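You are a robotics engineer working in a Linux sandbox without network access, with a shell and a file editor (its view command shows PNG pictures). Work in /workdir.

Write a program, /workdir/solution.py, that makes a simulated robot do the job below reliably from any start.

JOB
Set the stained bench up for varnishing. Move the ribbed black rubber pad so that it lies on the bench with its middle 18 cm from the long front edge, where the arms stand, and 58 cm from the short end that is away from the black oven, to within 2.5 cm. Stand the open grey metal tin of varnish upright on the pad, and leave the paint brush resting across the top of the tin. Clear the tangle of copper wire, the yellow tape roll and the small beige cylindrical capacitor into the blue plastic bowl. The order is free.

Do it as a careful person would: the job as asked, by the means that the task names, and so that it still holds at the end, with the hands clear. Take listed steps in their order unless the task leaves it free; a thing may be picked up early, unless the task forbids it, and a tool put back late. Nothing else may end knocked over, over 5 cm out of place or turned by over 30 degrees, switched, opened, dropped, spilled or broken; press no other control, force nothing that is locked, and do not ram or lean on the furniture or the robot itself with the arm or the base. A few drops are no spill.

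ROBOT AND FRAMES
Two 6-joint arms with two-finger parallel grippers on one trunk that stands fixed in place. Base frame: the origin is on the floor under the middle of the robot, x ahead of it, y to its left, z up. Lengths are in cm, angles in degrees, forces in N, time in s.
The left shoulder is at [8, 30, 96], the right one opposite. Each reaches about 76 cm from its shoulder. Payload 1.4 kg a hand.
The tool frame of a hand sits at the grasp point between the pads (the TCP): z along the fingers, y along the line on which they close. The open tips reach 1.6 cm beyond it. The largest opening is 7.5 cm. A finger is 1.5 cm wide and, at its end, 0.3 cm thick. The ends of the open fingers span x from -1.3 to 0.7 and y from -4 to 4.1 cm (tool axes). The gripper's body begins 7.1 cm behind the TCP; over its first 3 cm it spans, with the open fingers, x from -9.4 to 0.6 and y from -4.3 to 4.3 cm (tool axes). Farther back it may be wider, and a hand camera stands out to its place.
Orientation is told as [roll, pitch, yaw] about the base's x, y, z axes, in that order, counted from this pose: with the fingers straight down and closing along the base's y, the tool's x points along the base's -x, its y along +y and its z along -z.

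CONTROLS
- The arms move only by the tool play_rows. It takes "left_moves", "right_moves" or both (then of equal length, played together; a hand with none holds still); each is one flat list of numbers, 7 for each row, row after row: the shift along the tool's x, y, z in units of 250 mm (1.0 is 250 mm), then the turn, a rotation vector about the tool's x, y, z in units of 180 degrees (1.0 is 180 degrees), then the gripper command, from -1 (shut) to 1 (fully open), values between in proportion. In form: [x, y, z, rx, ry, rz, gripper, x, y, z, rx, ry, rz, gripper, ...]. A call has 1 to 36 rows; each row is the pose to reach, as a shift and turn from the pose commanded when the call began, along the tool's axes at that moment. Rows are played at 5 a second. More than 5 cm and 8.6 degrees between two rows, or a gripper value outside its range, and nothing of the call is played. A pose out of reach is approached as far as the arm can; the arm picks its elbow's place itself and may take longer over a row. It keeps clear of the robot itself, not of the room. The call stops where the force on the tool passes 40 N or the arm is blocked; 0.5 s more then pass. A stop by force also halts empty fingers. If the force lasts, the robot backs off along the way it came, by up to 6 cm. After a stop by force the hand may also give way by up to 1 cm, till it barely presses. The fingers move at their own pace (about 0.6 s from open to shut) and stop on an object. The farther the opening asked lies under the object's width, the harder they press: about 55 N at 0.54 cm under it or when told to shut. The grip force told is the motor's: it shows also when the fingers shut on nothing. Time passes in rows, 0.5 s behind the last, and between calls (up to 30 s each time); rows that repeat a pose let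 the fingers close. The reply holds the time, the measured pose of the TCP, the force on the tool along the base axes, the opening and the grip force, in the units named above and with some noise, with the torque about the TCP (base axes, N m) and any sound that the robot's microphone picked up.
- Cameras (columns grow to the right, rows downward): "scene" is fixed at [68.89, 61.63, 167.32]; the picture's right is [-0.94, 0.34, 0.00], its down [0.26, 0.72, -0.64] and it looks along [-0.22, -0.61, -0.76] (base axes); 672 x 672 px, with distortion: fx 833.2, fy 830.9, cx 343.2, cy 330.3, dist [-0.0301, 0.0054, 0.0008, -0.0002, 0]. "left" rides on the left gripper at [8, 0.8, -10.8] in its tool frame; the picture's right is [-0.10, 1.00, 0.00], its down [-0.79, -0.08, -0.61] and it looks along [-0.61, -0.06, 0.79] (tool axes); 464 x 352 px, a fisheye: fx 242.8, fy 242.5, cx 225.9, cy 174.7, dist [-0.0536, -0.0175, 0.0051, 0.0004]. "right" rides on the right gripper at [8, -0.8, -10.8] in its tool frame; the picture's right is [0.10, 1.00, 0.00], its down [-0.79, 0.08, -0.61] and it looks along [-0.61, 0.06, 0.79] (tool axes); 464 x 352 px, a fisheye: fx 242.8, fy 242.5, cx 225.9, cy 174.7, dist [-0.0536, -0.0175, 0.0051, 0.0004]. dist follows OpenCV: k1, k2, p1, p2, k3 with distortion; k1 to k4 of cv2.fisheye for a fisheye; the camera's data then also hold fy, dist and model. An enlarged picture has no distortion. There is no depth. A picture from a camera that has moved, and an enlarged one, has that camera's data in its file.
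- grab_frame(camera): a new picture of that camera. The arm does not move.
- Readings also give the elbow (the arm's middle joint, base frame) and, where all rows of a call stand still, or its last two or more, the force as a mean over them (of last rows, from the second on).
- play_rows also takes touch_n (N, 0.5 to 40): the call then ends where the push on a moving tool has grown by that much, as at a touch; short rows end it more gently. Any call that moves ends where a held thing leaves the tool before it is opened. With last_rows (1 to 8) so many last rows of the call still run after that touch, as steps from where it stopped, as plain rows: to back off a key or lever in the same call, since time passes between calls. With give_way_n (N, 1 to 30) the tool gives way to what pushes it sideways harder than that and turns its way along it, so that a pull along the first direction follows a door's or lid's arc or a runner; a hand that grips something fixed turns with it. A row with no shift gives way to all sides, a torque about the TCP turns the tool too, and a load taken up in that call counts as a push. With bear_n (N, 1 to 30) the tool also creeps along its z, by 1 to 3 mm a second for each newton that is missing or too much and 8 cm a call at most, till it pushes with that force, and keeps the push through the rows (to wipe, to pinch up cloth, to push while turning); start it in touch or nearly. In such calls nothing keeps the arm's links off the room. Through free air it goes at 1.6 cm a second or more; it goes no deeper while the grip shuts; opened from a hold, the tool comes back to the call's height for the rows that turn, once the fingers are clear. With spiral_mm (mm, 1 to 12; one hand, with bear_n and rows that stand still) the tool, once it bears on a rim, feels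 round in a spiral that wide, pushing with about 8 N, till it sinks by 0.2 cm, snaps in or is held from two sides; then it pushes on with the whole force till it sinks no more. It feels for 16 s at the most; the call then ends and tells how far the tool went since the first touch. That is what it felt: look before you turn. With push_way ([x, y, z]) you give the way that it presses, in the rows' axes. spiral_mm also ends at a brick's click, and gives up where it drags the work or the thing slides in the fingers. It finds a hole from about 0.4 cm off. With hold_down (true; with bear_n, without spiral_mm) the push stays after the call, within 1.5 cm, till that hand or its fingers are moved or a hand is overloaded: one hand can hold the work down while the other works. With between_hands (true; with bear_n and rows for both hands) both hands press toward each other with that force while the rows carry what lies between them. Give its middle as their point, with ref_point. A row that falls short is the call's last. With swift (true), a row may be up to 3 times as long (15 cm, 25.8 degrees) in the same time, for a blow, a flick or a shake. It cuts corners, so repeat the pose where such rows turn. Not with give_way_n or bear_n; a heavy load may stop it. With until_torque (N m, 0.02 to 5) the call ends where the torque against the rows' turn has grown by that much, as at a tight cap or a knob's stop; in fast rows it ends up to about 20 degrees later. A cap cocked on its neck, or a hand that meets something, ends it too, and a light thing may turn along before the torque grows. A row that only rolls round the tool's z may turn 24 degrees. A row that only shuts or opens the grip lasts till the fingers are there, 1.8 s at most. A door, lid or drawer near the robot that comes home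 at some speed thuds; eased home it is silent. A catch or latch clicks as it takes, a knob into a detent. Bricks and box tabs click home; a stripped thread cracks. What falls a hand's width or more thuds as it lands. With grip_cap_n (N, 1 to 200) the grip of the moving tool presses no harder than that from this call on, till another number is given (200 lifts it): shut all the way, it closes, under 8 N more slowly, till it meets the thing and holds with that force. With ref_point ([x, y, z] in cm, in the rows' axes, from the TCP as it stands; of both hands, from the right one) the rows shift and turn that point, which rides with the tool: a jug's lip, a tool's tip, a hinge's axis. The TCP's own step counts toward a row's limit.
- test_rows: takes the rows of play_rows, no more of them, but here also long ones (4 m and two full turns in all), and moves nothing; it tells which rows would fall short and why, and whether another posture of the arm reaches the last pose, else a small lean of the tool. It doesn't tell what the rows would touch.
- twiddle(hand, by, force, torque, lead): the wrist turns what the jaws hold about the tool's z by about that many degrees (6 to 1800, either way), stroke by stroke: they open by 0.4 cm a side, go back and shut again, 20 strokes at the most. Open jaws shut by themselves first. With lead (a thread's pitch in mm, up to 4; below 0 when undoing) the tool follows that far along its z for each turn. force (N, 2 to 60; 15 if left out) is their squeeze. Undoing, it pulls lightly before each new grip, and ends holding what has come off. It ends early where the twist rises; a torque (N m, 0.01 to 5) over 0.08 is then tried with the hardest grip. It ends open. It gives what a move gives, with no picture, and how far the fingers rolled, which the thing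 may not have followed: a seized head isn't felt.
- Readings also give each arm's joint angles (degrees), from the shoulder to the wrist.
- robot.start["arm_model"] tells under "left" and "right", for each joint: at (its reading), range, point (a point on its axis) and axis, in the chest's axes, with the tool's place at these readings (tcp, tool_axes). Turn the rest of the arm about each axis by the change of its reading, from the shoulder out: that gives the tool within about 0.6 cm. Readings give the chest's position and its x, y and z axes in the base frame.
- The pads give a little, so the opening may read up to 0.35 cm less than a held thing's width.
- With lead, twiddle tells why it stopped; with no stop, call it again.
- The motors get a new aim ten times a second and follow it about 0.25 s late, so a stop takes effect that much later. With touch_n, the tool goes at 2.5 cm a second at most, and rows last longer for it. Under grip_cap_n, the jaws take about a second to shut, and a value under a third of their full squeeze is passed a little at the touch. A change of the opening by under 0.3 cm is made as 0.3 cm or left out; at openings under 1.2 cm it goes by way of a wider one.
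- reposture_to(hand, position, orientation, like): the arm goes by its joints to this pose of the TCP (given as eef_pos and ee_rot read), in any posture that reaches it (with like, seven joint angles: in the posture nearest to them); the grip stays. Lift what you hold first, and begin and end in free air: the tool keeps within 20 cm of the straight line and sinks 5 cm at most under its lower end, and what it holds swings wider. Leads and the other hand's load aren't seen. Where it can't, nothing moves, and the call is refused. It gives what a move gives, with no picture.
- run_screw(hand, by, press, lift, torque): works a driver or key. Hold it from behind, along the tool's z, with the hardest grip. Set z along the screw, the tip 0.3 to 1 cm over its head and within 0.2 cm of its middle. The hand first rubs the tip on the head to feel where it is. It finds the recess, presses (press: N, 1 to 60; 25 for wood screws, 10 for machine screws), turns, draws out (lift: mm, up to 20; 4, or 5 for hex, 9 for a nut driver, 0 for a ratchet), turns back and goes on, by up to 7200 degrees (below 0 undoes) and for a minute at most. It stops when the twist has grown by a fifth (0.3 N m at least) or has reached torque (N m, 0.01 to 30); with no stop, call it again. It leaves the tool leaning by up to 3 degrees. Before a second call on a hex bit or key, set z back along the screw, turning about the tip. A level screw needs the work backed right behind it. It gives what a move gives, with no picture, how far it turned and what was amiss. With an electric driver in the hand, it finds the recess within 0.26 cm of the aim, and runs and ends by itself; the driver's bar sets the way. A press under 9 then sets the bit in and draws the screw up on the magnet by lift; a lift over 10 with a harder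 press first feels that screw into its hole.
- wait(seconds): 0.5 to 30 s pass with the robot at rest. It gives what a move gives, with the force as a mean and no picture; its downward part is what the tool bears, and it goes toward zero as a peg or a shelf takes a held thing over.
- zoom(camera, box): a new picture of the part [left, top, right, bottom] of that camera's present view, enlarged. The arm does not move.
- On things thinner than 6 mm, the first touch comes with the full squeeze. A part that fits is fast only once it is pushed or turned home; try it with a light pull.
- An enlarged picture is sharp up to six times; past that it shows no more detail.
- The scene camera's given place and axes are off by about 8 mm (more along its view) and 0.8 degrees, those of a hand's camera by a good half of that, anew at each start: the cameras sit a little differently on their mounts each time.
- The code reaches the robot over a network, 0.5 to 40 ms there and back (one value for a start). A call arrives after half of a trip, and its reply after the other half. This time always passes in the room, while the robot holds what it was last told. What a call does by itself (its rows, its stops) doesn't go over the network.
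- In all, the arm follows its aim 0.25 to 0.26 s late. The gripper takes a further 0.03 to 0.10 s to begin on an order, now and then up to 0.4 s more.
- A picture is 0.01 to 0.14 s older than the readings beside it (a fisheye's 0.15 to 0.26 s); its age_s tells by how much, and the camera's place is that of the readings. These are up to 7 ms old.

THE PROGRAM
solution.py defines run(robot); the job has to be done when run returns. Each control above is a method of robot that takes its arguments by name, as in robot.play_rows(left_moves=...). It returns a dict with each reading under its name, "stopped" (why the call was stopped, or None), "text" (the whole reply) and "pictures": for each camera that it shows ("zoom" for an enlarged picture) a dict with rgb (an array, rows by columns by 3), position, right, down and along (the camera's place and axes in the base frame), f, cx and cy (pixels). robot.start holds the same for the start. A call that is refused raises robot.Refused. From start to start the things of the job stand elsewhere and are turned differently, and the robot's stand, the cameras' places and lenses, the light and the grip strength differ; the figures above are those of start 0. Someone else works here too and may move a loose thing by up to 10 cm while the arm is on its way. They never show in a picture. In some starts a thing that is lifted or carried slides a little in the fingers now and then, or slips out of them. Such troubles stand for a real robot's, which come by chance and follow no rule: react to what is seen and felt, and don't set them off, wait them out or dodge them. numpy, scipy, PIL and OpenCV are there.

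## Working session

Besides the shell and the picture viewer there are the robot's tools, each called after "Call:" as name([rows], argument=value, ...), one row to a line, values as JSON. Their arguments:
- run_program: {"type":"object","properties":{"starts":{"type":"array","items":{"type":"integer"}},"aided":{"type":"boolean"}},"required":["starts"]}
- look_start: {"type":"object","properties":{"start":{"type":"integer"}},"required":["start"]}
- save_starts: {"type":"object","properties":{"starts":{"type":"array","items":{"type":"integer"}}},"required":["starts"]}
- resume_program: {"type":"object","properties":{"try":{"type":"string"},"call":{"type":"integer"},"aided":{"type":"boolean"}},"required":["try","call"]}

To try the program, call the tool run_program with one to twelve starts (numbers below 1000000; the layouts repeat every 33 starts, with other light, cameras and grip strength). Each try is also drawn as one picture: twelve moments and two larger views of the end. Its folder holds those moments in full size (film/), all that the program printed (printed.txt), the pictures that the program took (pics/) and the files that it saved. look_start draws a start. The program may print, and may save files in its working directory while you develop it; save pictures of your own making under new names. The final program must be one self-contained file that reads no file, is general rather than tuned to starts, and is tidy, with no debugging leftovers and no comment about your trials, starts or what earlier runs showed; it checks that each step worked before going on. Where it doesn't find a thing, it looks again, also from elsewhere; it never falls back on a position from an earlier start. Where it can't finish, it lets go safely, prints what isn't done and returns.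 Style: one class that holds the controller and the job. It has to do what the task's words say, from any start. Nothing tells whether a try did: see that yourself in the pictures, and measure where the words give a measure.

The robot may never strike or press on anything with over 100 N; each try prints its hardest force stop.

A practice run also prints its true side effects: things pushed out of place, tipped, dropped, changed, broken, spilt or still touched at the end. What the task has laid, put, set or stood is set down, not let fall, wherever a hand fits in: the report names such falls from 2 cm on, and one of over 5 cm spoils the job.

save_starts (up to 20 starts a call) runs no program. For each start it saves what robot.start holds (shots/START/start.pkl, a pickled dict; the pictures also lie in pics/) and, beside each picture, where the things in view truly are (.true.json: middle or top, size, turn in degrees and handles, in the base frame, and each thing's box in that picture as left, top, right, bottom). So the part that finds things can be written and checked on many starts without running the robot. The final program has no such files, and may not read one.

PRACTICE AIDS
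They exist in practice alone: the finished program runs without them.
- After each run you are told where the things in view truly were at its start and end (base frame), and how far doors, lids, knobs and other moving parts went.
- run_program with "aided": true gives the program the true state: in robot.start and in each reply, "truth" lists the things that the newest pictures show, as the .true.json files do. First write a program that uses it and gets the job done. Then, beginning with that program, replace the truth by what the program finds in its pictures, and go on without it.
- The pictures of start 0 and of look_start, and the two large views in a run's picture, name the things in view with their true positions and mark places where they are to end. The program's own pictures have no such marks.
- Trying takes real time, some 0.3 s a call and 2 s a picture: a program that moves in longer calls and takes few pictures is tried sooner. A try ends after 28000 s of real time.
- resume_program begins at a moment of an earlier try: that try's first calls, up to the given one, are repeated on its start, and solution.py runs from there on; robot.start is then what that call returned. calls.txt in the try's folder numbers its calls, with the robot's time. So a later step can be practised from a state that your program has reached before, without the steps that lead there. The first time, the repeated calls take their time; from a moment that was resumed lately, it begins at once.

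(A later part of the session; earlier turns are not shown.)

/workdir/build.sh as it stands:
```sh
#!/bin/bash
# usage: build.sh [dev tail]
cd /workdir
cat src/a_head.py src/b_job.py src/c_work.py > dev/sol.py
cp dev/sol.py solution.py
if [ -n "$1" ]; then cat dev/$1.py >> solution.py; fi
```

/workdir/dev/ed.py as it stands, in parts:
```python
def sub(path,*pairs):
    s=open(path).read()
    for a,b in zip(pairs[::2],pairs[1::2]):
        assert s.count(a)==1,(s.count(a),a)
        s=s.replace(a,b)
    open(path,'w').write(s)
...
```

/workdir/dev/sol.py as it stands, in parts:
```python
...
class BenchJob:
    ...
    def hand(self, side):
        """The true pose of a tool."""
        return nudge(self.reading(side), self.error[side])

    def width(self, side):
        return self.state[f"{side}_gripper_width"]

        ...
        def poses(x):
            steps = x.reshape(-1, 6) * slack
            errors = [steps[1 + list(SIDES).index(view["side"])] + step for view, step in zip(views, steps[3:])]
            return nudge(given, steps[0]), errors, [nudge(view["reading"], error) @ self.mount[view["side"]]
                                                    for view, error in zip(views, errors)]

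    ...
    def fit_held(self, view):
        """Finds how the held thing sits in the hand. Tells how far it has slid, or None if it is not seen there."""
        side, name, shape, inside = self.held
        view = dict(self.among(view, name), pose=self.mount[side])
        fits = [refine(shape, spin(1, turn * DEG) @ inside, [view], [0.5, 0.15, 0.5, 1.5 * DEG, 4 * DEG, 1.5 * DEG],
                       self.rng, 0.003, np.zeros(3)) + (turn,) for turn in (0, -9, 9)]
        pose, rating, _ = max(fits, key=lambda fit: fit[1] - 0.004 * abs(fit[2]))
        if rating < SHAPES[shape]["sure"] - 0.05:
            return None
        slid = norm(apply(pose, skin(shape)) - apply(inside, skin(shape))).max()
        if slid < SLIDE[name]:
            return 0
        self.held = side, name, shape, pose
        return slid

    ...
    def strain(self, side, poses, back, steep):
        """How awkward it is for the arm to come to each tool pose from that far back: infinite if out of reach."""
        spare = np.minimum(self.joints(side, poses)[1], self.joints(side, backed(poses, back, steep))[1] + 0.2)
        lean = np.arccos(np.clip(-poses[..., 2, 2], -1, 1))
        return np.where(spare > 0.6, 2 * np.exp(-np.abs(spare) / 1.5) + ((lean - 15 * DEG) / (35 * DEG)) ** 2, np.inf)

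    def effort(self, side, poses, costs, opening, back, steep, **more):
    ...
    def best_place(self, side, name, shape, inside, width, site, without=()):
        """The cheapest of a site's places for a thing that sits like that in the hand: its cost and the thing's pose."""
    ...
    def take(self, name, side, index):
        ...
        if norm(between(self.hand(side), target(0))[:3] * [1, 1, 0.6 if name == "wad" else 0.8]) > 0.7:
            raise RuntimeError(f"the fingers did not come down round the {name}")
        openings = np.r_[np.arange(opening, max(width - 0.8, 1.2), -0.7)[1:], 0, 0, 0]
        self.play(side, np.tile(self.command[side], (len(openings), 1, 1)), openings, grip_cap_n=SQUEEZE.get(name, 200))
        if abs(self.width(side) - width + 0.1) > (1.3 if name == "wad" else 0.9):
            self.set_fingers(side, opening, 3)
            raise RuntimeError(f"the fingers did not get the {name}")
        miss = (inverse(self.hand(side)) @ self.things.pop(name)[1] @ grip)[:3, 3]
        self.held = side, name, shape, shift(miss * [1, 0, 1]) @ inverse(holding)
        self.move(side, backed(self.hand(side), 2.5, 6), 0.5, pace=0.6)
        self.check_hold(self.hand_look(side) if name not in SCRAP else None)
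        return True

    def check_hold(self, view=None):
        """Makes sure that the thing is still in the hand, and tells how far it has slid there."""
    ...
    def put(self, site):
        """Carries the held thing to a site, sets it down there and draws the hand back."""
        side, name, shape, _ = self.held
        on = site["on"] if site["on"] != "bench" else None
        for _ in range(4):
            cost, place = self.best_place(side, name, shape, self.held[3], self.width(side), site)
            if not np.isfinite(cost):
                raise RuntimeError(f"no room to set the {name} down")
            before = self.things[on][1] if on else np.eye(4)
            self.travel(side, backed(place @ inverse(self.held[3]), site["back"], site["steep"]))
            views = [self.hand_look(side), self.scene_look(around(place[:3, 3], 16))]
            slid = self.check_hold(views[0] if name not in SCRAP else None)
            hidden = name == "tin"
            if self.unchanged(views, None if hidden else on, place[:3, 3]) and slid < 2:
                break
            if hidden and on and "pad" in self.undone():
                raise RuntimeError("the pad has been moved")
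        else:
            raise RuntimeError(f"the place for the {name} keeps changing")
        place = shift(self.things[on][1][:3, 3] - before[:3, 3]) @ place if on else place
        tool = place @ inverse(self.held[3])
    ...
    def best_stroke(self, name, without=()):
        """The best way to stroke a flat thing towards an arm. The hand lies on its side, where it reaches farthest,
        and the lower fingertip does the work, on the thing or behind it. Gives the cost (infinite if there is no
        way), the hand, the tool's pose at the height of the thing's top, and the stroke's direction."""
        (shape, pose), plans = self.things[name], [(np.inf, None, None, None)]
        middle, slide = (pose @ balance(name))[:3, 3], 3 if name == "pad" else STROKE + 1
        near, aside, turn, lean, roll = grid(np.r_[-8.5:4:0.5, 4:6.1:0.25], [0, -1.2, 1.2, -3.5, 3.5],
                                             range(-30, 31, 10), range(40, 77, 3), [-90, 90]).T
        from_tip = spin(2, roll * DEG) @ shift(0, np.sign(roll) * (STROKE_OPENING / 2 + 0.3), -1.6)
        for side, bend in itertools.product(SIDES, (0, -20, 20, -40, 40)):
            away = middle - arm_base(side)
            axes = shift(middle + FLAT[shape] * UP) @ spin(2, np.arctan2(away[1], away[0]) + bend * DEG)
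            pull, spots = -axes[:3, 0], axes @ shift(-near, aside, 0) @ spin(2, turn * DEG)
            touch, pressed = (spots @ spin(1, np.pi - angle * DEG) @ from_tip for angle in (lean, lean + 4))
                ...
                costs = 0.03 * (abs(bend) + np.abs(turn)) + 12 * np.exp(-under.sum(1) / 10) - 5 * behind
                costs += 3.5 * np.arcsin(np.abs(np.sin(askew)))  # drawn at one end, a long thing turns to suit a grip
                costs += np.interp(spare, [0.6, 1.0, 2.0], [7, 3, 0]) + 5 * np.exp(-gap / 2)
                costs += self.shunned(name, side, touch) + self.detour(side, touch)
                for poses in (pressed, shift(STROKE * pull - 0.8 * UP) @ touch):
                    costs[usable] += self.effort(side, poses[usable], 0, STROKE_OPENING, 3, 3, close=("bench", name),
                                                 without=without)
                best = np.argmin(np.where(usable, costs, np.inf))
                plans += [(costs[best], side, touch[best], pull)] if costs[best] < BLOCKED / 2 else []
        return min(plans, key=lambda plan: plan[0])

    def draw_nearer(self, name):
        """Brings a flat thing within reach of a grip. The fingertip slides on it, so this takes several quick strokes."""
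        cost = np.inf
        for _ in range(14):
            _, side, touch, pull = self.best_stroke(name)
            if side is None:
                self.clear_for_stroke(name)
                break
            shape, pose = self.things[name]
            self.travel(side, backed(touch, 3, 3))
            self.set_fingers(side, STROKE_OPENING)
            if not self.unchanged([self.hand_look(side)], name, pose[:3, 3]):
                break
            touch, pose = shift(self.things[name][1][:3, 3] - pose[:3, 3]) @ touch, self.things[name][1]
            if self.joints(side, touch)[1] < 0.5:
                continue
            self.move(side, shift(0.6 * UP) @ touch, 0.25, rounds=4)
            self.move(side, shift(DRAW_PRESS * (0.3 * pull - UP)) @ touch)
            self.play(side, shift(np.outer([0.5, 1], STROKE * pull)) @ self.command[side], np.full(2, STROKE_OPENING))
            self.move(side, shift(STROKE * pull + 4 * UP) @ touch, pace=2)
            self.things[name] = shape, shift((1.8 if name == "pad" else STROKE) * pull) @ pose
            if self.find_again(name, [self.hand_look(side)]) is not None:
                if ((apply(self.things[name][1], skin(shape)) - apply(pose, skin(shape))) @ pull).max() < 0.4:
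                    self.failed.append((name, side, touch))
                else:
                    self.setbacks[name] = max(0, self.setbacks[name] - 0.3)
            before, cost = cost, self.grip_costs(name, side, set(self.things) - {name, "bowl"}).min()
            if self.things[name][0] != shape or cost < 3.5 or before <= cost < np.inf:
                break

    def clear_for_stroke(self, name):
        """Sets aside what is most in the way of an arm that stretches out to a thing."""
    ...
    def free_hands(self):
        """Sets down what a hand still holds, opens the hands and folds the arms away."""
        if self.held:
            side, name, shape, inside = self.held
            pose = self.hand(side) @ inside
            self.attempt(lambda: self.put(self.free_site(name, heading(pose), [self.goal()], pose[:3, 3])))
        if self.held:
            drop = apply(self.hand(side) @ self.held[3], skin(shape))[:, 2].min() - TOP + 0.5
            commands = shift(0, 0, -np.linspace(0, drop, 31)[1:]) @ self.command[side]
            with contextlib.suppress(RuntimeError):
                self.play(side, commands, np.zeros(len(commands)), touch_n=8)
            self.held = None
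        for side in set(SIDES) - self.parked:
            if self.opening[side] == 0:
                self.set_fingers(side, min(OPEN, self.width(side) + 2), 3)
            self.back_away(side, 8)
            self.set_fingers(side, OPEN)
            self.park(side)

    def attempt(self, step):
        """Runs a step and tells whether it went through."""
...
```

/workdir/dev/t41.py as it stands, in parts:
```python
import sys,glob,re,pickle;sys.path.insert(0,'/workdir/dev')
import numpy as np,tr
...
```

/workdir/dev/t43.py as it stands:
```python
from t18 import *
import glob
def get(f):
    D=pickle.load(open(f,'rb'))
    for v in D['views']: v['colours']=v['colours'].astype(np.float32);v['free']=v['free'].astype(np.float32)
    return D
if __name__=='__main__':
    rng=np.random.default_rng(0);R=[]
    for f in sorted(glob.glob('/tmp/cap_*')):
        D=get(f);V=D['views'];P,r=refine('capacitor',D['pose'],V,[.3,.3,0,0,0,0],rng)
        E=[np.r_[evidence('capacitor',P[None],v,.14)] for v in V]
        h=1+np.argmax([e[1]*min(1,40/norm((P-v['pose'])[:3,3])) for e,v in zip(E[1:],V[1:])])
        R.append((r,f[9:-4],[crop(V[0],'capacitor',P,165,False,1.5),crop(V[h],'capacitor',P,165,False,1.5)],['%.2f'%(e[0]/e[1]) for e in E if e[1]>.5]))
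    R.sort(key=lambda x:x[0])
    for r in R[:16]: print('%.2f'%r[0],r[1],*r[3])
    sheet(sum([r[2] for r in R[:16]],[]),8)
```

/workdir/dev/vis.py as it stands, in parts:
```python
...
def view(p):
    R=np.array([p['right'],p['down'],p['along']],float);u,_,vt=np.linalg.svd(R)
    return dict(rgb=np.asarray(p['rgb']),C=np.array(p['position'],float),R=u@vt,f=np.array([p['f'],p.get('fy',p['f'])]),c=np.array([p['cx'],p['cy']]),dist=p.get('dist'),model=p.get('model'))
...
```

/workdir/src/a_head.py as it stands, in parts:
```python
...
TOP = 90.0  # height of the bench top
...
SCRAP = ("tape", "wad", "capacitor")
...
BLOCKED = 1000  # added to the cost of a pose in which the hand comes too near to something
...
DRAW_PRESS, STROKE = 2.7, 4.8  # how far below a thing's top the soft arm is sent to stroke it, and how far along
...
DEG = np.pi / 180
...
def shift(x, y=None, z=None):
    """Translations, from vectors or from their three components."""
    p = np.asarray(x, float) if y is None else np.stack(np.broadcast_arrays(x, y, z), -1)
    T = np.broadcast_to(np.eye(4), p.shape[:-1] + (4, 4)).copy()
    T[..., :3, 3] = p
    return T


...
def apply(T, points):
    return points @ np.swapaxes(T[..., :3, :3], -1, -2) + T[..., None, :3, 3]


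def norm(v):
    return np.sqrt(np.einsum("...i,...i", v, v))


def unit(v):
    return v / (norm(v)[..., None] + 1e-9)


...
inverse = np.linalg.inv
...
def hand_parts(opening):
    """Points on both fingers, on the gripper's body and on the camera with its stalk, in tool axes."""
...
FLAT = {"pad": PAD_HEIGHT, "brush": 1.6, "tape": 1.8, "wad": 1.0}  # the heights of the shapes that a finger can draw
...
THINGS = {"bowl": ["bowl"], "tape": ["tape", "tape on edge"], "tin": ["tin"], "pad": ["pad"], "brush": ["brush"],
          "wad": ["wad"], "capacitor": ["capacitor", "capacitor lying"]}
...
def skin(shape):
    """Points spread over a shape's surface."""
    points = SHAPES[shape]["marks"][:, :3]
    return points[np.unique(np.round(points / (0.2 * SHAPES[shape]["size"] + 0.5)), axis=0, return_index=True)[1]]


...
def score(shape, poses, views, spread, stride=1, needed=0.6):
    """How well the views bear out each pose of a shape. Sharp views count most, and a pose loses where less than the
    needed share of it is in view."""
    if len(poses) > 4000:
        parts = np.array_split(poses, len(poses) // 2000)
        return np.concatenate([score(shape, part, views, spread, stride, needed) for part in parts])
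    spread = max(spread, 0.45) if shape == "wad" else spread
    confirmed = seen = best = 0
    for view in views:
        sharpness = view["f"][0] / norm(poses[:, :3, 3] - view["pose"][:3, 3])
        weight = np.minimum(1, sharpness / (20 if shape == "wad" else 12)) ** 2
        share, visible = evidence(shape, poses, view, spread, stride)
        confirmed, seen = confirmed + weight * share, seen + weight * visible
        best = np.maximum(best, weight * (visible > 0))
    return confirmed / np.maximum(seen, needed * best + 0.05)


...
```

```bash
cd /workdir; sed -n 1,300p src/b_job.py
```

```text
# ------------------------------------------------------------------------------------------------------------ the job

class BenchJob:
    """The controller of both arms, what is known of the bench and the things on it, and the job.

    A step that does not work raises RuntimeError; the job then looks again and goes on from what it sees.
    """

    def __init__(self, robot):
        self.robot, self.state = robot, robot.start
        self.rng = np.random.default_rng(0)
        cameras = {name: make_view(picture) for name, picture in robot.start["pictures"].items()}
        self.cameras, self.scene_pose = cameras, cameras["scene"]["pose"]
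        self.mount = {side: inverse(self.reading(side)) @ cameras[side]["pose"] for side in SIDES}
        self.command = {side: self.reading(side) for side in SIDES}
        self.opening = {side: OPEN for side in SIDES}
        self.error = {side: np.zeros(6) for side in SIDES}  # nudges the read pose to the true one
        self.trim = {side: np.zeros(6) for side in SIDES}  # added to the command against sag and friction
        self.located = set()  # the hands that have been located on the map
        self.parked = set()
        # The bench's axes start at the front corner of its free end, x to the back. "way" is the sign of y towards
        # the oven, which begins after "length". Until the bench has been seen, they mark the space ahead of the robot.
        self.bench, self.way, self.length, self.measured = shift(40, 30, TOP), -1, 45, False
        self.map = None
        self.things = {}  # name: (shape, pose)
        self.held = None  # (side, name, shape, pose in tool axes)
        self.cleared = {}  # the scrap that lies in the bowl, with the place of its top there
        self.confirmed = set()  # the scrap that has been seen there
        self.current, self.setbacks = None, dict.fromkeys(THINGS, 0)  # the thing in work; how often each has failed
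        self.failed = []  # (name, side, tool pose) of the grips that came to nothing
        self.refuted = []  # (name, place) where a close look did not show the thing

    # ---------------------------------------------------------------------------------------------------------- moving

    def reading(self, side):
        T = shift(self.state[f"{side}_eef_pos"])
        T[:3, :3] = Rotation.from_euler("xyz", self.state[f"{side}_ee_rot"], degrees=True).as_matrix() * [-1, 1, -1]
        return T

    def hand(self, side):
        """The true pose of a tool."""
        return nudge(self.reading(side), self.error[side])

    def width(self, side):
        return self.state[f"{side}_gripper_width"]

    def joints(self, side, poses):
        """Joint angles and spare reach for true tool poses."""
        return solve(side, nudge(poses, -self.error[side]))

    def play(self, side, commands, openings, **options):
        """Plays commanded poses and openings as rows."""
        start = self.command[side]
        steps = between(np.eye(4), inverse(start) @ commands) / np.repeat([25, np.pi], 3)
        rows = np.c_[steps, np.clip(2 * np.asarray(openings) / OPEN - 1, -1, 1)]
        self.state = self.robot.play_rows(**{f"{side}_moves": rows.ravel().tolist()}, **options)
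        self.command[side], self.opening[side] = commands[-1], openings[-1]
        short = [self.state[key] for key in self.state if "out of reach" in key]
        if self.state["stopped"] or short:
            self.command[side], self.trim[side] = self.reading(side), np.zeros(6)
            if "left the tool" in str(self.state["stopped"]):
                self.held = None
            raise RuntimeError(f"the {side} arm stopped: {self.state['stopped'] or short[0]}")

    def follow(self, side, path, pace):
        """Moves a tool through true poses at up to pace cm a row, starting and ending gently."""
        self.parked.discard(side)
        trimmed = nudge(path, np.linspace(self.trim[side], 0, 5)[:, None] - self.error[side])
        most = np.vstack([solve(side, trimmed[:-1])[1] > 0.1, np.ones(len(path))]).argmax(0)  # of the trim within reach
        path = np.concatenate([self.command[side][None], trimmed[most, np.arange(len(path))]])
        steps = between(path[:-1], path[1:])
        rows = np.maximum(norm(steps[:, :3]) / pace, norm(steps[:, 3:]) / (min(3.5 * pace, 7.5) * DEG)) + 1e-6
        marks_at = np.r_[0, np.cumsum(rows)]
        for part in np.array_split(np.linspace(0, marks_at[-1], int(marks_at[-1]) + 2)[1:], 1 + marks_at[-1] // 30):
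            before = 2 * part[0] - part[1] if len(part) > 1 else 0
            if len(part) > 2:
                part = np.r_[before + np.array([0.15, 0.5]) * (part[0] - before), part[:-1],
                             part[-1] - np.array([0.5, 0.15, 0]) * (part[0] - before)]
            i = np.clip(np.searchsorted(marks_at, part) - 1, 0, len(rows) - 1)
            commands = nudge(path[i], steps[i] * ((part - marks_at[i]) / rows[i])[:, None])
            self.play(side, commands, np.full(len(part), self.opening[side]))

    def settle(self, side, target, tolerance, rounds=8):
        """Trims the command until the soft arm has come to the target."""
        for _ in range(rounds):
            miss = between(self.hand(side), target)
            if norm(miss[:3]) < tolerance and norm(miss[3:]) < 1.5 * DEG + 0.05 * tolerance:
                return
            trim = np.clip(self.trim[side] + 0.9 * miss, -TRIM_LIMIT, TRIM_LIMIT)
            if self.joints(side, nudge(target, trim))[1] < 0.15:
                return
            self.trim[side] = trim
            self.follow(side, target[None], 1.5)

    def move(self, side, target, tolerance=None, pace=1.0, rounds=8):
        self.follow(side, target[None], pace)
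        if tolerance:
            self.settle(side, target, tolerance, rounds)

    def set_fingers(self, side, opening, rows=1):
        """Opens or shuts the fingers in so many equal steps."""
        def play():
            openings = np.r_[np.linspace(self.width(side), opening, rows + 1)[1:], opening]
            self.play(side, np.tile(self.command[side], (len(openings), 1, 1)), openings)

        if not self.attempt(play):
            play()

    def clearance(self, side, poses, opening, load=None, close=(), without=()):
        """How far arm, hand and load (points in tool axes) stay from everything at each tool pose.

        Fingers and load are meant to touch what "close" names. The things named by "without" count as gone.
        """
        parts = (*hand_parts(opening), np.zeros((0, 3)) if load is None else load)
        sizes = [len(part) for part in parts]
        points = np.float32(apply(poses, np.vstack(parts)))
        links = np.float32(LINK_POINTS @ forward(side, self.joints(side, poses)[0])[1])

        def leeway(name):
            fingers, load = (0, 0) if name not in close else (0, 0.8) if name == "bowl" else (2, 2.5)
            return np.repeat(np.float32([fingers, fingers, -0.3, 0 if name == "bench" else -0.7, load]), sizes)

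        room = np.min([(points[..., 2] - TOP + leeway("bench")).min(1), self.from_furniture(points).min(1) - 1,
                       (links[..., 2] - TOP).min(1) - LINK_RADIUS, self.from_furniture(links).min(1) - LINK_RADIUS - 1], 0)
        for name, (shape, pose) in self.things.items():
            if name not in without:
                near = norm(poses[:, :3, 3] - pose[:3, 3]) < 23 + SHAPES[shape]["size"]
                room[near] = np.minimum(room[near], (distance_to(shape, pose, points[near]) + leeway(name)).min(1))
                room = np.minimum(room, distance_to(shape, pose, links).min(1) - LINK_RADIUS)
        return room

    def from_furniture(self, points):
        """The distance of points from the oven and from the wall behind the bench."""
        local = self.from_oven(points)
        return np.min([box_distance(local, *OVEN), box_distance(local, *OVEN_HANDLE), BENCH_DEPTH - local[..., 0]], 0)

    def from_oven(self, points):
        """Points as their depth behind the front edge, their way past the oven's side and their height."""
        return apply(inverse(self.bench), points) * [1, self.way, 1] - [0, self.length, 0]

    def routes(self, side, goal, level):
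        """Candidate paths of a tool to a goal; with level, only those that keep its load the same way up."""
        start, t = self.hand(side), np.linspace(0, 1, 33)
        centre = shift(self.held[3][:3, 3] if self.held else np.zeros(3))
        a, b = start @ centre, goal @ centre
        step = between(a, b)
        sideways = unit(np.cross(step[:3], UP))
        found = []
        for height, bow, ramp in grid([0, 3.5, 5.5, 8, 11, 16], [0, 5, -5, 11, -11, 18, -18], [4, 13]):
            path = nudge(a, t[:, None] * step)
            path[:, :3, 3] += np.sin(np.pi * t)[:, None] * bow * sideways
            path = np.concatenate([np.tile(a, (4, 1, 1)), path, np.tile(b, (4, 1, 1))])
            rise = np.minimum(np.minimum(np.arange(41) / ramp, np.arange(41)[::-1] / 4), 1)
            path[:, 2, 3] += rise * np.maximum(TOP + height - path[:, 2, 3], 0)
            found.append(path @ inverse(centre))
        if not level:
            t = np.linspace(0, 1, 41)[:, None]
            q0, q1 = self.joints(side, np.array([start, goal]))[0]
            for fold, wait in grid([0, 0.15, 0.3, 0.5, 0.75, 1], [0, 0.15, 0.3]):
                q = q0 + np.clip((t - wait) / (1 - 2 * wait), 0, 1) * (q1 - q0)
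                q[:, 1:4] += fold * np.clip(np.minimum(t, 1 - t) / 0.3, 0, 1) * (FOLDED - q[:, 1:4])
                found.append(nudge(forward(side, q)[0], self.error[side]))
        return np.array(found)

    def best_route(self, side, goal):
        """The shortest of the routes that keep well clear of everything, or None."""
        level = self.held is not None and self.held[1] not in SCRAP
        paths = self.routes(side, goal, level)
        spare = self.joints(side, paths)[1]
        paths = paths[spare.min(1) >= min(0.5, spare[0, 0] - 0.05, spare[0, -1] - 0.05)]
        if not len(paths):
            return None
        load = apply(self.held[3], skin(self.held[2])) if self.held else None
        room = self.clearance(side, paths.reshape(-1, 4, 4), self.width(side), load).reshape(len(paths), -1)
        steps = between(paths[:, :-1], paths[:, 1:])
        lengths = norm(steps[..., :3]) + 10 * norm(steps[..., 3:])
        crowding = 12 * np.exp(-(room[:, 1:] + room[:, :-1]) / 2 / (0.8 if self.held else 1.6))
        cost = np.sum(lengths * (1 + crowding), 1)
        if self.held:
            load = (paths @ self.held[3])[:, 1:, :3, 3]
            cost += np.sum(lengths * (load[..., 2] - TOP), 1) * (0.4 if level else 0.03)
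            if "tin" in self.things and not level:
                cost += 5 * np.sum(lengths * (norm((load - self.things["tin"][1][:3, 3])[..., :2]) < 8), 1)
        cost[room.min(1) < min(0.8, room[0, 0] - 0.2, room[0, -1] - 0.2)] = np.inf
        return paths[np.argmin(cost)] if np.isfinite(cost.min()) else None

    def travel(self, side, goal):
        """Takes a tool to a goal by a clear route, with the other arm out of the way."""
        for other in set(SIDES) - {side}:
            self.park(other)
        route = self.best_route(side, goal)
        if route is None:
            raise RuntimeError(f"no clear route for the {side} arm")
        if not self.held:
            self.trim[side] = np.r_[0.3 * UP, np.zeros(3)]
            self.follow(side, route[1:], 4.5)
            return
        self.trim[side] = np.r_[max(self.trim[side][2], 0.3) * UP, self.trim[side][3:]]
        length = np.cumsum(norm(np.diff(route[:, :3, 3], axis=0)))
        for leg in np.split(route[1:], np.unique(np.searchsorted(length, np.arange(6, length[-1] - 4, 9)) + 1)):
            if len(leg):
                self.follow(side, leg, PACE.get(self.held[1], 3.0))
                sag = between(self.hand(side), leg[-1]) * [0, 0, 0.8, 0.6, 0.6, 0.6]
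                self.trim[side] = np.clip(self.trim[side] + sag, -TRIM_LIMIT, TRIM_LIMIT)

    def park(self, side):
        """Folds an arm away to its side, out of the scene camera's view of the bench."""
        if side in self.parked:
            return
        goal = nudge(forward(side, np.r_[SIDES[side] * 90 * DEG, FOLDED, 0, 0])[0], self.error[side])
        route = self.best_route(side, goal) if self.map else None
        if route is None:
            start = self.hand(side)
            raised = shift(0, 0, max(0, TOP + 12 - start[2, 3])) @ start
            q0, q1 = np.clip(self.joints(side, np.array([raised, goal]))[0], JOINT_LOW + 3 * DEG, JOINT_HIGH - 3 * DEG)
            q = np.linspace([q0, np.r_[q0[0], q1[1:4], q0[4:]]], [np.r_[q0[0], q1[1:4], q0[4:]], q1], 15, axis=1)
            route = nudge(forward(side, q.reshape(-1, 6))[0], self.error[side])
        self.trim[side] = np.zeros(6)
        self.follow(side, route, 4.5)
        self.parked.add(side)

    # --------------------------------------------------------------------------------------------------------- looking

    def on_top(self, points, margin=0.0):
        """Which points lie over the free part of the bench top, at least margin inside it."""
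        depth, length = np.moveaxis(apply(inverse(self.bench), points)[..., :2] * [1, self.way], -1, 0)
        return np.minimum(np.minimum(depth, BENCH_DEPTH - depth), np.minimum(length, self.length - length)) > margin

    def patch(self, depths, lengths):
        """The points of the bench top at these distances from its front edge and from its free end."""
        return apply(self.bench, grid(depths, lengths, [0]) * [1, self.way, 1])

    def bench_points(self, spacing, margin=0.0):
        return self.patch(np.arange(-margin, BENCH_DEPTH, spacing), np.arange(-margin, self.length + margin, spacing))

    def prepare(self, view):
        """Marks where the robot is in a view's way, and tells its colours relative to the bench's wood."""
        own = view.get("side")
        view["free"] = np.full(view["colours"].shape[:2], np.inf, np.float32)
        for side in [own] if own else SIDES:
            parts = [apply(self.hand(side), part) for part in hand_parts(self.width(side))[:3 if own else 4]]
            places = forward(side, self.joints(side, self.hand(side))[0])[1]
            parts += [] if own else [np.vstack(places[i:i + 2, None] + r * unit(CUBE)) for i, r in enumerate((5, 5, 8))]
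            for part in parts:
                cover(view, part, 0, 0.25 if own else 1.5)
        if own:
            view["rays"] = rays(view, pixel_grid(*view["free"].shape)).astype(np.float32)
            view["free"][view["rays"][..., 2] < np.cos(54 * DEG)] = 0
        colours = view["colours"][3::6, 3::6]
        directions = view["sparse rays"] = rays(view, pixel_grid(*view["free"].shape)[3::6, 3::6])
        bare = self.on_top(on_bench(view["pose"], directions)) & (directions @ view["pose"][2, :3] < -0.15)
        bare &= self.among(view)["free"][3::6, 3::6] == np.inf
        colours = colours[bare] if bare.sum() > 40 else colours.reshape(-1, 3)
        colours = colours[np.argsort(colours[:, 0])][len(colours) * 5 // 10:len(colours) * 9 // 10]
        view["colours"] = view["colours"] - np.median(colours, axis=0)
        return view

    def oven_range(self, view):
        """How far off each pixel of a view shows the oven."""
        if not self.measured:
            return np.inf
        eye = view["pose"][:3, 3]
        ends = self.from_oven(np.vstack([eye, eye + view["sparse rays"].reshape(-1, 3) @ view["pose"][:3, :3].T]))
        crossings = (OVEN[0] + np.array([[[-1]], [[1]]]) * (OVEN[1] + 0.7) - ends[0]) / (ends[1:] - ends[0] + 1e-9)
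        first, last = crossings.min(0).max(1), crossings.max(0).min(1)
        ranges = np.float32(np.where((0 < first) & (first < last), first, np.inf)).reshape(view["sparse rays"].shape[:2])
        return cv2.resize(ranges, view["free"].shape[::-1], interpolation=cv2.INTER_NEAREST)

    def among(self, view, *but):
        """The view with the oven and the known things, but for the named ones, marked as being in the way."""
        view = dict(view, free=np.minimum(view["free"], self.oven_range(view)))
        things = dict(self.things)
        if self.held:
            side, name, shape, pose = self.held
            things[name] = shape, self.hand(side) @ pose
        for name, (shape, pose) in things.items():
            if name not in but:
                points = apply(pose, skin(shape))
                cover(view, points, norm(points.mean(0) - view["pose"][:3, 3]) - 1, 0.3)
        return view

    def scene_look(self, points=None, tiles=1):
        """A scene picture; with points, an enlarged one of them, pieced together from tiles x tiles parts."""
        plain = dict(self.cameras["scene"], pose=self.scene_pose)
        size, boxes = len(plain["colours"]), []
        if points is not None:
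            pixels = np.clip(project(plain, points), 0, size)
            span = np.clip(np.ptp(pixels, axis=0).max(), tiles * size / 5, size) // tiles
            corner = np.clip((pixels.min(0) + pixels.max(0) - span * tiles) / 2, 0, size - span * tiles) // 1
            boxes = [np.r_[at, at + span].astype(int).tolist() for at in corner + span * grid(*[range(tiles)] * 2)]
        parts = [make_view(self.robot.zoom(camera="scene", box=box)["pictures"]["zoom"]) for box in boxes]
        if len(parts) == 1:
            view = parts[0]
        else:
            view = make_view(self.robot.grab_frame(camera="scene")["pictures"]["scene"])
            view = pieced_together(view, parts, corner, size / span, size * tiles) if parts else view
        return self.prepare(dict(view, pose=self.scene_pose))
```

```bash
cd /workdir; sed -n 300,576p src/b_job.py
```

```text
    def hand_look(self, side):
        """A picture from a hand, placed on the map; that also tells where the hand truly is."""
        self.state = self.robot.wait(seconds=0.5)
        view = make_view(self.robot.grab_frame(camera=side)["pictures"][side])
        view = self.prepare(dict(view, pose=self.hand(side) @ self.mount[side], side=side, reading=self.reading(side)))
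        self.register(view, side)
        if "links" not in view:
            self.register_by_things(view, side)
        return view

    def make_map(self, view):
        """Keeps the pattern of the bare bench top from a scene view."""
        view = self.among(view)
        wood = cv2.resize(likeness(view["colours"][::4, ::4], PAINT_INDEX["wood"]), view["free"].shape[::-1])
        bare = (view["free"] == np.inf) & (cv2.blur(wood, (151, 151)) > 0.2)
        self.map = dict(view, pattern=blur(pattern(view), 1.0), bare=bare.astype(np.uint8))

    def matches(self, view, reach):
        """Spots of the map, and the pixels near their expected ones at which a hand's view shows them."""
        ground = on_bench(view["pose"], view["rays"])
        pixels = project(self.map, ground).astype(np.float32)
        expected = cv2.remap(self.map["pattern"], cv2.resize(pixels, None, fx=2, fy=2), None, cv2.INTER_LINEAR)
        expected = cv2.resize(expected, None, fx=0.5, fy=0.5, interpolation=cv2.INTER_AREA)
        free = view["free"] == np.inf
        valid = free & (cv2.remap(self.map["bare"], pixels, None, cv2.INTER_NEAREST) > 0) & self.on_top(ground, 0.5)
        valid &= view["rays"] @ view["pose"][2, :3] < -0.2
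        spots, found = patch_matches(band_pass(expected, valid, 0.9, 5), band_pass(pattern(view), free, 0.9, 5),
                                     valid, reach)
        return ground[spots[:, 1], spots[:, 0]], found

    def register(self, view, side):
        """Finds the hand's true pose from the bench's pattern in its view. Without a good match the old error stays."""
        known = side in self.located
        tool, step = self.hand(side), np.zeros(6)
        slack = np.repeat([0.5, 1.2 * DEG] if known else [1.5, 5 * DEG], 3)
        trial = self.among(view)

        def misses(step):
            return project(dict(view, pose=nudge(tool, step) @ self.mount[side]), points) - pixels

        for reach in (24, 8, 4) if known else (45, 10, 4):
            trial["pose"] = nudge(tool, step) @ self.mount[side]
            points, pixels = self.matches(trial, reach)
            if len(points) < 10:
                return
            if reach > 10:
                errors = misses(step)
                agree = np.array([norm(errors - e) < 4 + 0.15 * reach for e in errors])
                points, pixels = (array[agree[agree.sum(1).argmax()]] for array in (points, pixels))
            step = least_squares(lambda x: np.r_[misses(x).ravel() / 0.7, x / slack], step, x_scale=slack,
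                                 loss="cauchy", f_scale=4 if reach > 10 else 1.2).x
        good = norm(misses(step)) < 1.2
        view["fit"] = good.sum(), len(good)
        if good.sum() >= max(12, 0.4 * len(good)):
            self.error[side] = between(self.reading(side), nudge(tool, step))
            self.located.add(side)
            view["pose"] = self.hand(side) @ self.mount[side]
            view["links"] = unit(apply(inverse(self.map["pose"]), points[good])), pixels[good]

    def register_by_things(self, view, side):
        """Where a view shows too little of the bench top: corrects the hand's place by the plainest large thing."""
        fits = [(0.1, np.zeros(6))]
        for name, (shape, pose) in self.things.items():
            if name not in SCRAP and norm((pose - self.hand(side))[:3, 3]) < 25:
                found, rating = refine(shape, pose, [self.among(view, name)], [0.6] * 3 + [0] * 3, self.rng, 0.005)
                fits.append((rating - SHAPES[shape]["sure"], between(found, pose)))
        self.error[side] = self.error[side] + max(fits, key=lambda fit: fit[0])[1]
        view["pose"] = self.hand(side) @ self.mount[side]

    def vantages(self, side, points, distance, steep):
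        """Tool poses from which the hand's camera sees the points well, the best first: from about that distance, and
        looking down on them with the sine steep or more."""
        aim = points.mean(0) - arm_base(side)
        middle = np.r_[np.arctan2(aim[1], aim[0]), np.array([20, 75, 60, 0, 0]) * DEG]
        q = middle + self.rng.uniform(-1, 1, (30000, 6)) * np.array([45, 35, 45, 25, 45, 110]) * DEG
        poses = nudge(forward(side, q)[0], self.error[side])
        cameras = poses @ self.mount[side]
        keep = (self.joints(side, poses)[1] > 1.5) & (poses[:, 2, 3] > TOP + 12)
        keep &= self.on_top(cameras[:, :3, 3], 7 if self.located else 14)
        q, poses, cameras = q[keep], poses[keep], cameras[keep]
        local = apply(inverse(cameras), points)
        across, down = np.moveaxis(local[..., :2] / norm(local)[..., None], -1, 0)
        inside = np.minimum(0.72 - np.hypot(across, down), np.minimum(down + 0.58, 0.12 * np.abs(across) - down))
        sine = (cameras[:, None, 2, 3] - points[:, 2]) / norm(local)
        sharp = np.minimum(distance / norm(local), 1) * np.minimum(sine / steep, 1) ** (1 + 3 * (steep > 0.9))
        worth = np.mean(np.clip(inside / 0.08 + 0.3, 0, 1) * sharp * (local[..., 2] > 0), 1)
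        worth -= 0.02 * norm(q - self.joints(side, self.hand(side))[0])
        best = poses[np.argsort(-worth)[:300]]
        return best[self.clearance(side, best, OPEN) > 4] if len(best) else best

    def look_at(self, side, points, distance=34, steep=0.75):
        """Takes a hand to where it sees the points, and looks; None if it has no such place."""
        for pose in self.vantages(side, points, distance, steep)[:8]:
            if self.best_route(side, pose) is not None:
                self.travel(side, pose)
                return self.hand_look(side)
        return None

    # ------------------------------------------------------------------------------------------------------- the bench

    def fit_bench(self, views):
        """Finds the front edge, the oven and the free end in the views. Tells whether the free end was seen."""
        wood, seen, dark, border, normals, behind = (np.concatenate(c) for c in zip(*map(top_outline, views)))
        facing = np.sum(border * normals, 1) < 0
        front = straight_edge(border[facing], normals[facing], np.pi, 60 * DEG)
        if len(front) < 40:
            raise RuntimeError("the bench's front edge is not in view")
        inward = line_normal(front)
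        inner = straight_edge(border[facing & behind], normals[facing & behind], np.arctan2(*-inward[::-1]), 5 * DEG)
        sharp = len(inner) > 100
        front, inward = (inner, line_normal(inner)) if sharp else (front, inward)
        axes = np.array([inward, [-inward[1], inward[0]]])
        edge = np.array([np.median(front @ inward), 0])
        wood, seen = wood @ axes.T - edge, seen @ axes.T - edge
        strips = [wood[np.abs(wood[:, 0] - depth) < 1, 1] for depth in range(24, 56, 2)]
        ends = np.array([(strip.min(), strip.max()) for strip in strips if len(strip)]).reshape(-1, 2)
        if not len(ends):
            raise RuntimeError("the bench's top is not in view")
        ends = np.percentile(ends[:, 0], 25), np.percentile(ends[:, 1], 75)
        beyond = [dark[(np.abs(seen - [40, middle]) < [16, 7]).all(1)] for middle in (ends[0] - 9, ends[1] + 9)]
        right, left = ((zone.sum() + 20) / (len(zone) + 60) for zone in beyond)  # out of sight counts as a third black
        self.way = -1 if right >= left else 1
        oven, free_end = ends[::-self.way]
        outward, depth = -self.way * axes[1], border @ inward - edge[0]
        way = np.arctan2(outward[1], outward[0])
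        usable = behind & (depth > 2) & (depth < 58) & (border @ outward > -self.way * free_end - 4)
        end = straight_edge(border[usable], normals[usable], way, 1.5 * DEG)
        if len(end) > 60:
            free_end = np.median(end[end @ inward <= np.percentile(end @ inward, 60)] @ axes[1])
        self.measured = len(end) > 60 and 0.7 < abs(oven - free_end) / FREE_LENGTH < 1.1
        self.bench = shift(*(np.array([edge[0], free_end]) @ axes), TOP) @ spin(2, np.arctan2(inward[1], inward[0]))
        self.length = FREE_LENGTH if self.measured else abs(oven - free_end)
        return sharp and self.measured

    def goal(self):
        return self.patch([GOAL_DEPTH], [GOAL_ALONG])[0]

    def fit_mount(self, view):
        """Sets the camera's place on the hand by where its picture shows the open fingertips."""
        side = view["side"]
        bare = dict(view, free=np.full_like(view["free"], np.inf))
        pose, rating = refine("fingers", view["pose"] @ inverse(self.mount[side]), [bare],
                              [0.3] * 3 + [0.4 * DEG] * 3, self.rng, 0.01)
        return rating, inverse(pose) @ view["pose"]

    def adjust(self, views):
        """Corrects the places of the scene camera and of the hand views together, so that all of them agree."""
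        views = [view for view in views if "links" in view]
        slack = np.repeat([[1.0, 0.7 * DEG]] + [[0.7, 3 * DEG]] * 2 + [[0.4, 0.8 * DEG]] * len(views), 3, axis=1)
        given = self.cameras["scene"]["pose"]

        def poses(x):
            steps = x.reshape(-1, 6) * slack
            errors = [steps[1 + list(SIDES).index(view["side"])] + step for view, step in zip(views, steps[3:])]
            return nudge(given, steps[0]), errors, [nudge(view["reading"], error) @ self.mount[view["side"]]
                                                    for view, error in zip(views, errors)]

        def misses(x):
            scene, _, cameras = poses(x)
            return np.concatenate([x] + [(project(dict(view, pose=camera), on_bench(scene, view["links"][0]))
                                          - view["links"][1]).ravel() for view, camera in zip(views, cameras)])

        self.scene_pose, errors, cameras = poses(least_squares(misses, np.zeros(slack.size)).x)
        self.map["pose"] = self.scene_pose
        for view, error, camera in zip(views, errors, cameras):
            view["pose"], self.error[view["side"]] = camera, error

    def survey(self):
        """Measures the bench and the cameras, and finds the things."""
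        for side in SIDES:
            self.park(side)
        scene = self.scene_look()
        self.fit_bench([scene])
        self.fit_bench([self.prepare(scene)])
        scene = self.scene_look(self.bench_points(4), 3)
        self.find_all([scene])
        self.make_map(scene)
        views, measured = [], 0

        def look(by_oven, depths, lengths):
            view = self.look_at("left" if by_oven == (self.way > 0) else "right", self.patch(depths, lengths))
            views.extend([view] if view and "links" in view else [])
            return self.fit_bench([scene] + views)

        look(False, [0, 10, 20, 30, 40], np.arange(-60, -15, 10) + self.length)
        for attempt in range(5):
            measured += look(False, [0, 10, 20, 30], [-5, 5, 15, 25, 35])
            if measured > 1:
                break
        look(False, [0, 10, 20, 30, 40], [35, 45, 55, 65, 75])
        look(True, [0, 10, 20, 30], [45, 55, 65, 75, 85])
        look(True, [0, 10, 20, 30], [55, 65, 75, 85])
        for side in SIDES:
            fits = [self.fit_mount(view) for view in views if view["side"] == side]
            steps = [between(self.mount[side], mount) for rating, mount in fits if rating > SHAPES["fingers"]["sure"]]
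            self.mount[side] = nudge(self.mount[side], np.median(steps, axis=0) if steps else np.zeros(6))
        self.adjust(views)
        scene["pose"] = self.scene_pose
        if not self.fit_bench([scene] + views):
            raise RuntimeError("the bench's edges could not be measured")
        self.find_all([scene] + views)
        self.make_map(scene)

    # ------------------------------------------------------------------------------------------------------ the things

    def resting(self, name, poses):
        """The poses, each raised to the height of what would carry the thing there."""
        poses = poses.copy()
        poses[:, 2, 3] = TOP
        middles = (poses @ balance(name))[:, :3, 3]
        for carrier, reach, height in (("pad", -0.5, PAD_HEIGHT), ("tin", 0, TIN_HEIGHT)):
            if carrier in self.things and name not in ("bowl", "pad", carrier) and (carrier == "pad" or name == "brush"):
                shape, pose = self.things[carrier]
                level = middles + (pose[2, 3] + 0.7 - TOP) * UP
                poses[distance_to(shape, pose, level) < reach, 2, 3] = pose[2, 3] + height
        return poses

    def fit(self, name, shape, pose, views, scatter):
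        """The best resting pose of a shape near the given one, and how far its score lies above a sure one."""
        turn = scatter / SHAPES[shape]["size"] * bool(SHAPES[shape]["turns"])
        needed = 0.25 if name == "pad" and self.load_on(name) else 0.6
        pose, rating = refine(shape, pose, views, [scatter, scatter, 0, 0, 0, turn], self.rng, needed=needed)
        return pose, rating - SHAPES[shape]["sure"]

    def search(self, name, views, centre=None, radius=None):
        """Looks for a thing all over the bench, or round a centre. Gives (margin, shape, pose) of the best fit."""
        found = [(-1, None, None)]
        for shape in THINGS[name]:
            step, turns, size = (SHAPES[shape][key] for key in ("step", "turns", "size"))
            points = self.bench_points(step, 10)
            keep = np.min([norm(points - arm_base(side)) for side in SIDES], axis=0) < 88
            keep &= (self.from_furniture(points) > 0.3 * size) & (self.from_oven(points)[:, 0] > -3)
            keep &= centre is None or norm((points - centre)[:, :2]) < radius
            for other, (other_shape, pose) in self.things.items():
                if other != name and other != "pad" and (name, other) not in (("pad", "tin"), ("brush", "tin")):
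                    keep &= distance_to(other_shape, pose, points + 0.7 * UP) > 0
            angles = np.linspace(0, turns * DEG, 1 + int(turns * DEG * size / step / 1.5), endpoint=False)
            poses = self.resting(name, (shift(points[keep])[:, None] @ spin(2, angles)).reshape(-1, 4, 4))
            for stride, count in ((7, 3000), (1, 300)):
                poses = poses[np.argsort(-score(shape, poses, views, 0.7 * step, stride))[:count]]
            for _ in range(4):
                if len(poses):
                    pose, margin = self.fit(name, shape, poses[0], views, 0.7 * step)
                    found.append((margin, shape, pose))
                    poses = poses[norm((poses - poses[0])[:, :3, :2].reshape(-1, 6)) * size
                                  + norm((poses - poses[0])[:, :3, 3]) > 3]
        return max(found, key=lambda candidate: self.credit(name, *candidate))

    def doubted(self, name, pose):
        return any(other == name and norm(place - pose[:3, 3]) < 2.5 for other, place in self.refuted)

    def credit(self, name, margin, shape, pose):
        """A fit's margin; next to nothing of it counts where a close look has not borne the fit out."""
        return 0.02 * margin if margin > 0 and self.doubted(name, pose) else margin

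    def find_all(self, views):
        """Finds each thing that is not in the bowl: plainly at its known place, or else anywhere on the bench."""
        for name in THINGS:
            if name not in self.cleared:
                among = [self.among(view, name) for view in views]
                best = -1, None, None
                if name in self.things:
                    shape, pose = self.things[name]
                    found, margin = self.fit(name, shape, self.resting(name, pose[None])[0], among, 0.8)
                    hidden = margin < 0.05 and self.load_on(name)
                    best = (0.1, shape, pose) if hidden else (margin, shape, found)
                if self.credit(name, *best) < PLAIN:
                    rival = self.search(name, among)
                    far = best[0] > 0 and rival[0] > 0 and norm((rival[2] - best[2])[:3, 3]) > 12
                    lead = 0 if best[0] > 0 and self.doubted(name, best[2]) else 0.1 if far else 0.02
                    best = rival if self.credit(name, *rival) > self.credit(name, *best) + lead else best
                self.things.pop(name, None)
                if best[0] > 0:
                    self.things[name] = best[1:]
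        for name, (shape, pose) in self.things.items():
            self.things[name] = shape, self.resting(name, pose[None])[0]
```

```bash
cd /workdir; cat dev/ed.py; cat dev/t44.py; grep -n "best_stroke" -A6 dev/dbg.py | head -40; ls /tmp/cap_* | wc -l
```

```text
def sub(path,*pairs):
    s=open(path).read()
    for a,b in zip(pairs[::2],pairs[1::2]):
        assert s.count(a)==1,(s.count(a),a)
        s=s.replace(a,b)
    open(path,'w').write(s)
def cut(path,start,end,new):
    s=open(path).read();assert s.count(start)==1,(s.count(start),start)
    i=s.index(start);j=s.index(end,i+1) if end else len(s)
    open(path,'w').write(s[:i]+new+s[j:])
A,B,C='/workdir/src/a_head.py','/workdir/src/b_job.py','/workdir/src/c_work.py'
from t43 import *
import sol,inspect
from multiprocessing import Pool
src=inspect.getsource(sol.score)
def go(f):
    D=get(f);rng=np.random.default_rng(0);out=[]
    J=object.__new__(sol.BenchJob);J.bench,J.way,J.length,J.measured,J.things,J.rng,J.refuted,J.held=D['bench'],D['way'],94.5,True,dict(D['things']),rng,[],None
    for k in (12,20,30):
        exec(src.replace('20 if shape == "wad" else 12',str(k)),vars(sol))
        P,r=sol.refine('capacitor',D['pose'],D['views'],[.3,.3,0,0,0,0],rng)
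        J.things.pop('capacitor',None);J.things['x']=('capacitor',P)
        V=[J.among(v) for v in D['views']]
        m,sh,Q=J.search('capacitor',V)
        out+=[r-.47,m]
    print(f[9:-4],np.array(out),sh,flush=True);return out
if __name__=='__main__':
    with Pool(2,maxtasksperchild=1) as p: R=np.array(p.map(go,sorted(glob.glob('/tmp/cap_*')),1))
    print(np.percentile(R,[0,10,50,90,100],axis=0))
14:        def best_stroke(s,*a):
15:            r=super().best_stroke(*a)
16-            print(s.n(),'STROKE',a,'%.1f'%r[0],r[1] and ((inverse(s.things[a[0]][1])@r[2]@[0,-2.4*np.sign(r[2][2,1]),1.6,1])[:2],'lean %.0f spare %.1f'%(np.arccos(-r[2][2,2])/DEG,s.joints(r[1],r[2])[1])));return r
17-        def survey(s):
18-            super().survey();s.report()
19-        def terr(s,n):
20-            T=s.robot.truth
21-            return (s.things[n][1]-T[n])[:3,3] if n in T and n in s.things else ''
29
```

```bash
cd /workdir; cat > /tmp/e1.py <<'EOF'
import sys; sys.path.insert(0,'/workdir/dev')
from ed import *
sub(A,'''        sharpness = view["f"][0] / norm(poses[:, :3, 3] - view["pose"][:3, 3])
        weight = np.minimum(1, sharpness / (20 if shape == "wad" else 12)) ** 2
''','''        sharpness = view["f"][0] / norm(poses[:, :3, 3] - view["pose"][:3, 3]) / (20 if shape == "wad" else 12)
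        weight = np.minimum(sharpness, 2.5 if shape in THINGS["capacitor"] else 1) ** 2
''')
sub(B,'''        self.held = None  # (side, name, shape, pose in tool axes)
''','''        self.held = self.gripped = None  # (side, name, shape, pose in tool axes), now and when the fingers shut
''')
sub(C,'''        return np.where(spare > 0.6, 2 * np.exp(-np.abs(spare) / 1.5) + ((lean - 15 * DEG) / (35 * DEG)) ** 2, np.inf)
''','''        cost = 2 * np.exp(-np.abs(spare) / 1.5) + 25 * np.maximum(0.6 - spare, 0) + ((lean / DEG - 15) / 35) ** 2
        return np.where(spare > max(0.3, 0.6 - 0.2 * self.setbacks.get(self.current, 0)), cost, np.inf)
''',
'''        self.held = side, name, shape, shift(miss * [1, 0, 1]) @ inverse(holding)
''','''        self.held = self.gripped = side, name, shape, shift(miss * [1, 0, 1]) @ inverse(holding)
''',
'''        on = site["on"] if site["on"] != "bench" else None
        for _ in range(4):
            cost, place = self.best_place(side, name, shape, self.held[3], self.width(side), site)
            if not np.isfinite(cost):
                raise RuntimeError(f"no room to set the {name} down")
''','''        on, watched = site["on"] if site["on"] != "bench" else None, name not in SCRAP
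        for _ in range(4):
            cost, place = self.best_place(side, name, shape, self.held[3], self.width(side), site)
            if not np.isfinite(cost) and watched and name in FLAT and not on:
                self.held, watched = self.gripped, False  # a flat thing that droops turns back as it meets the bench
                continue
            if not np.isfinite(cost):
                raise RuntimeError(f"no room to set the {name} down")
''',
'''            slid = self.check_hold(views[0] if name not in SCRAP else None)
''','''            slid = self.check_hold(views[0] if watched else None)
''',
'''            drop = apply(self.hand(side) @ self.held[3], skin(shape))[:, 2].min() - TOP + 0.5
''','''            lowest = np.vstack([hand_parts(0)[0], self.gripped[3][:3, 3]])
            drop = apply(self.hand(side), lowest)[:, 2].min() - TOP + 0.3
''',
'''            side, name, shape, inside = self.held
            pose = self.hand(side) @ inside
            self.attempt(lambda''','''            side, name, _, inside = self.held
            pose = self.hand(side) @ inside
            self.attempt(lambda''',
'''        way), the hand, the tool's pose at the height of the thing's top, and the stroke's direction."""
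        (shape, pose), plans = self.things[name], [(np.inf, None, None, None)]
''','''        way), the hand, the tool's pose at the height of the thing's top, and the shift that the thing should make."""
        (shape, pose), plans = self.things[name], [(np.inf, None, None, None)]
''',
'''                plans += [(costs[best], side, touch[best], pull)] if costs[best] < BLOCKED / 2 else []
''','''                if costs[best] < BLOCKED / 2:
                    plans.append((costs[best], side, touch[best], pull * (4.3 if behind[best] or name != "pad" else 1.5)))
''',
'''            _, side, touch, pull = self.best_stroke(name)
            if side is None:
                self.clear_for_stroke(name)
                break
            shape, pose = self.things[name]
''','''            _, side, touch, gain = self.best_stroke(name)
            if side is None:
                self.clear_for_stroke(name)
                break
            (shape, pose), pull = self.things[name], unit(gain)
''',
'''shift((1.8 if name == "pad" else STROKE) * pull) @ pose''','''shift(gain) @ pose''')
EOF
python3 /tmp/e1.py && ./build.sh rec && cd dev && sed -i 's/for k in (12,20,30):/for k in (12,):/; /exec(src.replace/d' t44.py && OMP_NUM_THREADS=1 timeout 550 python3 t44.py
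```

```text
023_start12 [0.25 0.07] capacitor
023_start14 [ 0.15 -0.11] capacitor
023_start2 [0.14042187 0.01321107] capacitor
023_start3 [ 0.09913166 -0.01401003] capacitor
024_start11 [ 0.0449148  -0.16037206] capacitor
024_start17 [ 0.06075421 -0.00890117] capacitor
024_start30 [0.36259904 0.13760481] capacitor
024_start32 [0.18495608 0.13559703] capacitor
025_start202 [ 0.16184222 -0.0871084 ] capacitor
025_start204 [0.14023735 0.03505408] capacitor
025_start207 [ 0.08377862 -0.06574733] capacitor
025_start208 [0.24452408 0.01602552] capacitor
025_start211 [ 0.21648348 -0.0259265 ] capacitor
025_start230 [ 0.18664204 -0.04725632] capacitor
026_start200 [ 0.13596989 -0.05305586] capacitor
026_start205 [ 0.07124065 -0.07553603] capacitor
026_start213 [ 0.15861712 -0.11954332] capacitor
026_start214 [ 0.13625585 -0.07955682] capacitor
026_start218 [ 0.11596321 -0.04202549] capacitor
026_start217 [ 0.04584393 -0.11947795] capacitor
026_start263 [ 0.21352266 -0.0805165 ] capacitor
030_start216 [0.22432704 0.22700157] capacitor
030_start53 [0.32131293 0.14151349] capacitor
030_start64 [ 0.21225938 -0.06913607] capacitor
030_start70 [0.35540131 0.17047472] capacitor
030_start74 [0.36159864 0.12457652] capacitor
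030_start78 [ 0.11568802 -0.12623733] capacitor
030_start75 [ 0.04403318 -0.04351917] capacitor
030_start96 [0.29025676 0.15678418] capacitor
[[ 0.04 -0.16]
 [ 0.06 -0.12]
 [ 0.16 -0.04]
 [ 0.33  0.14]
 [ 0.36  0.23]]
```

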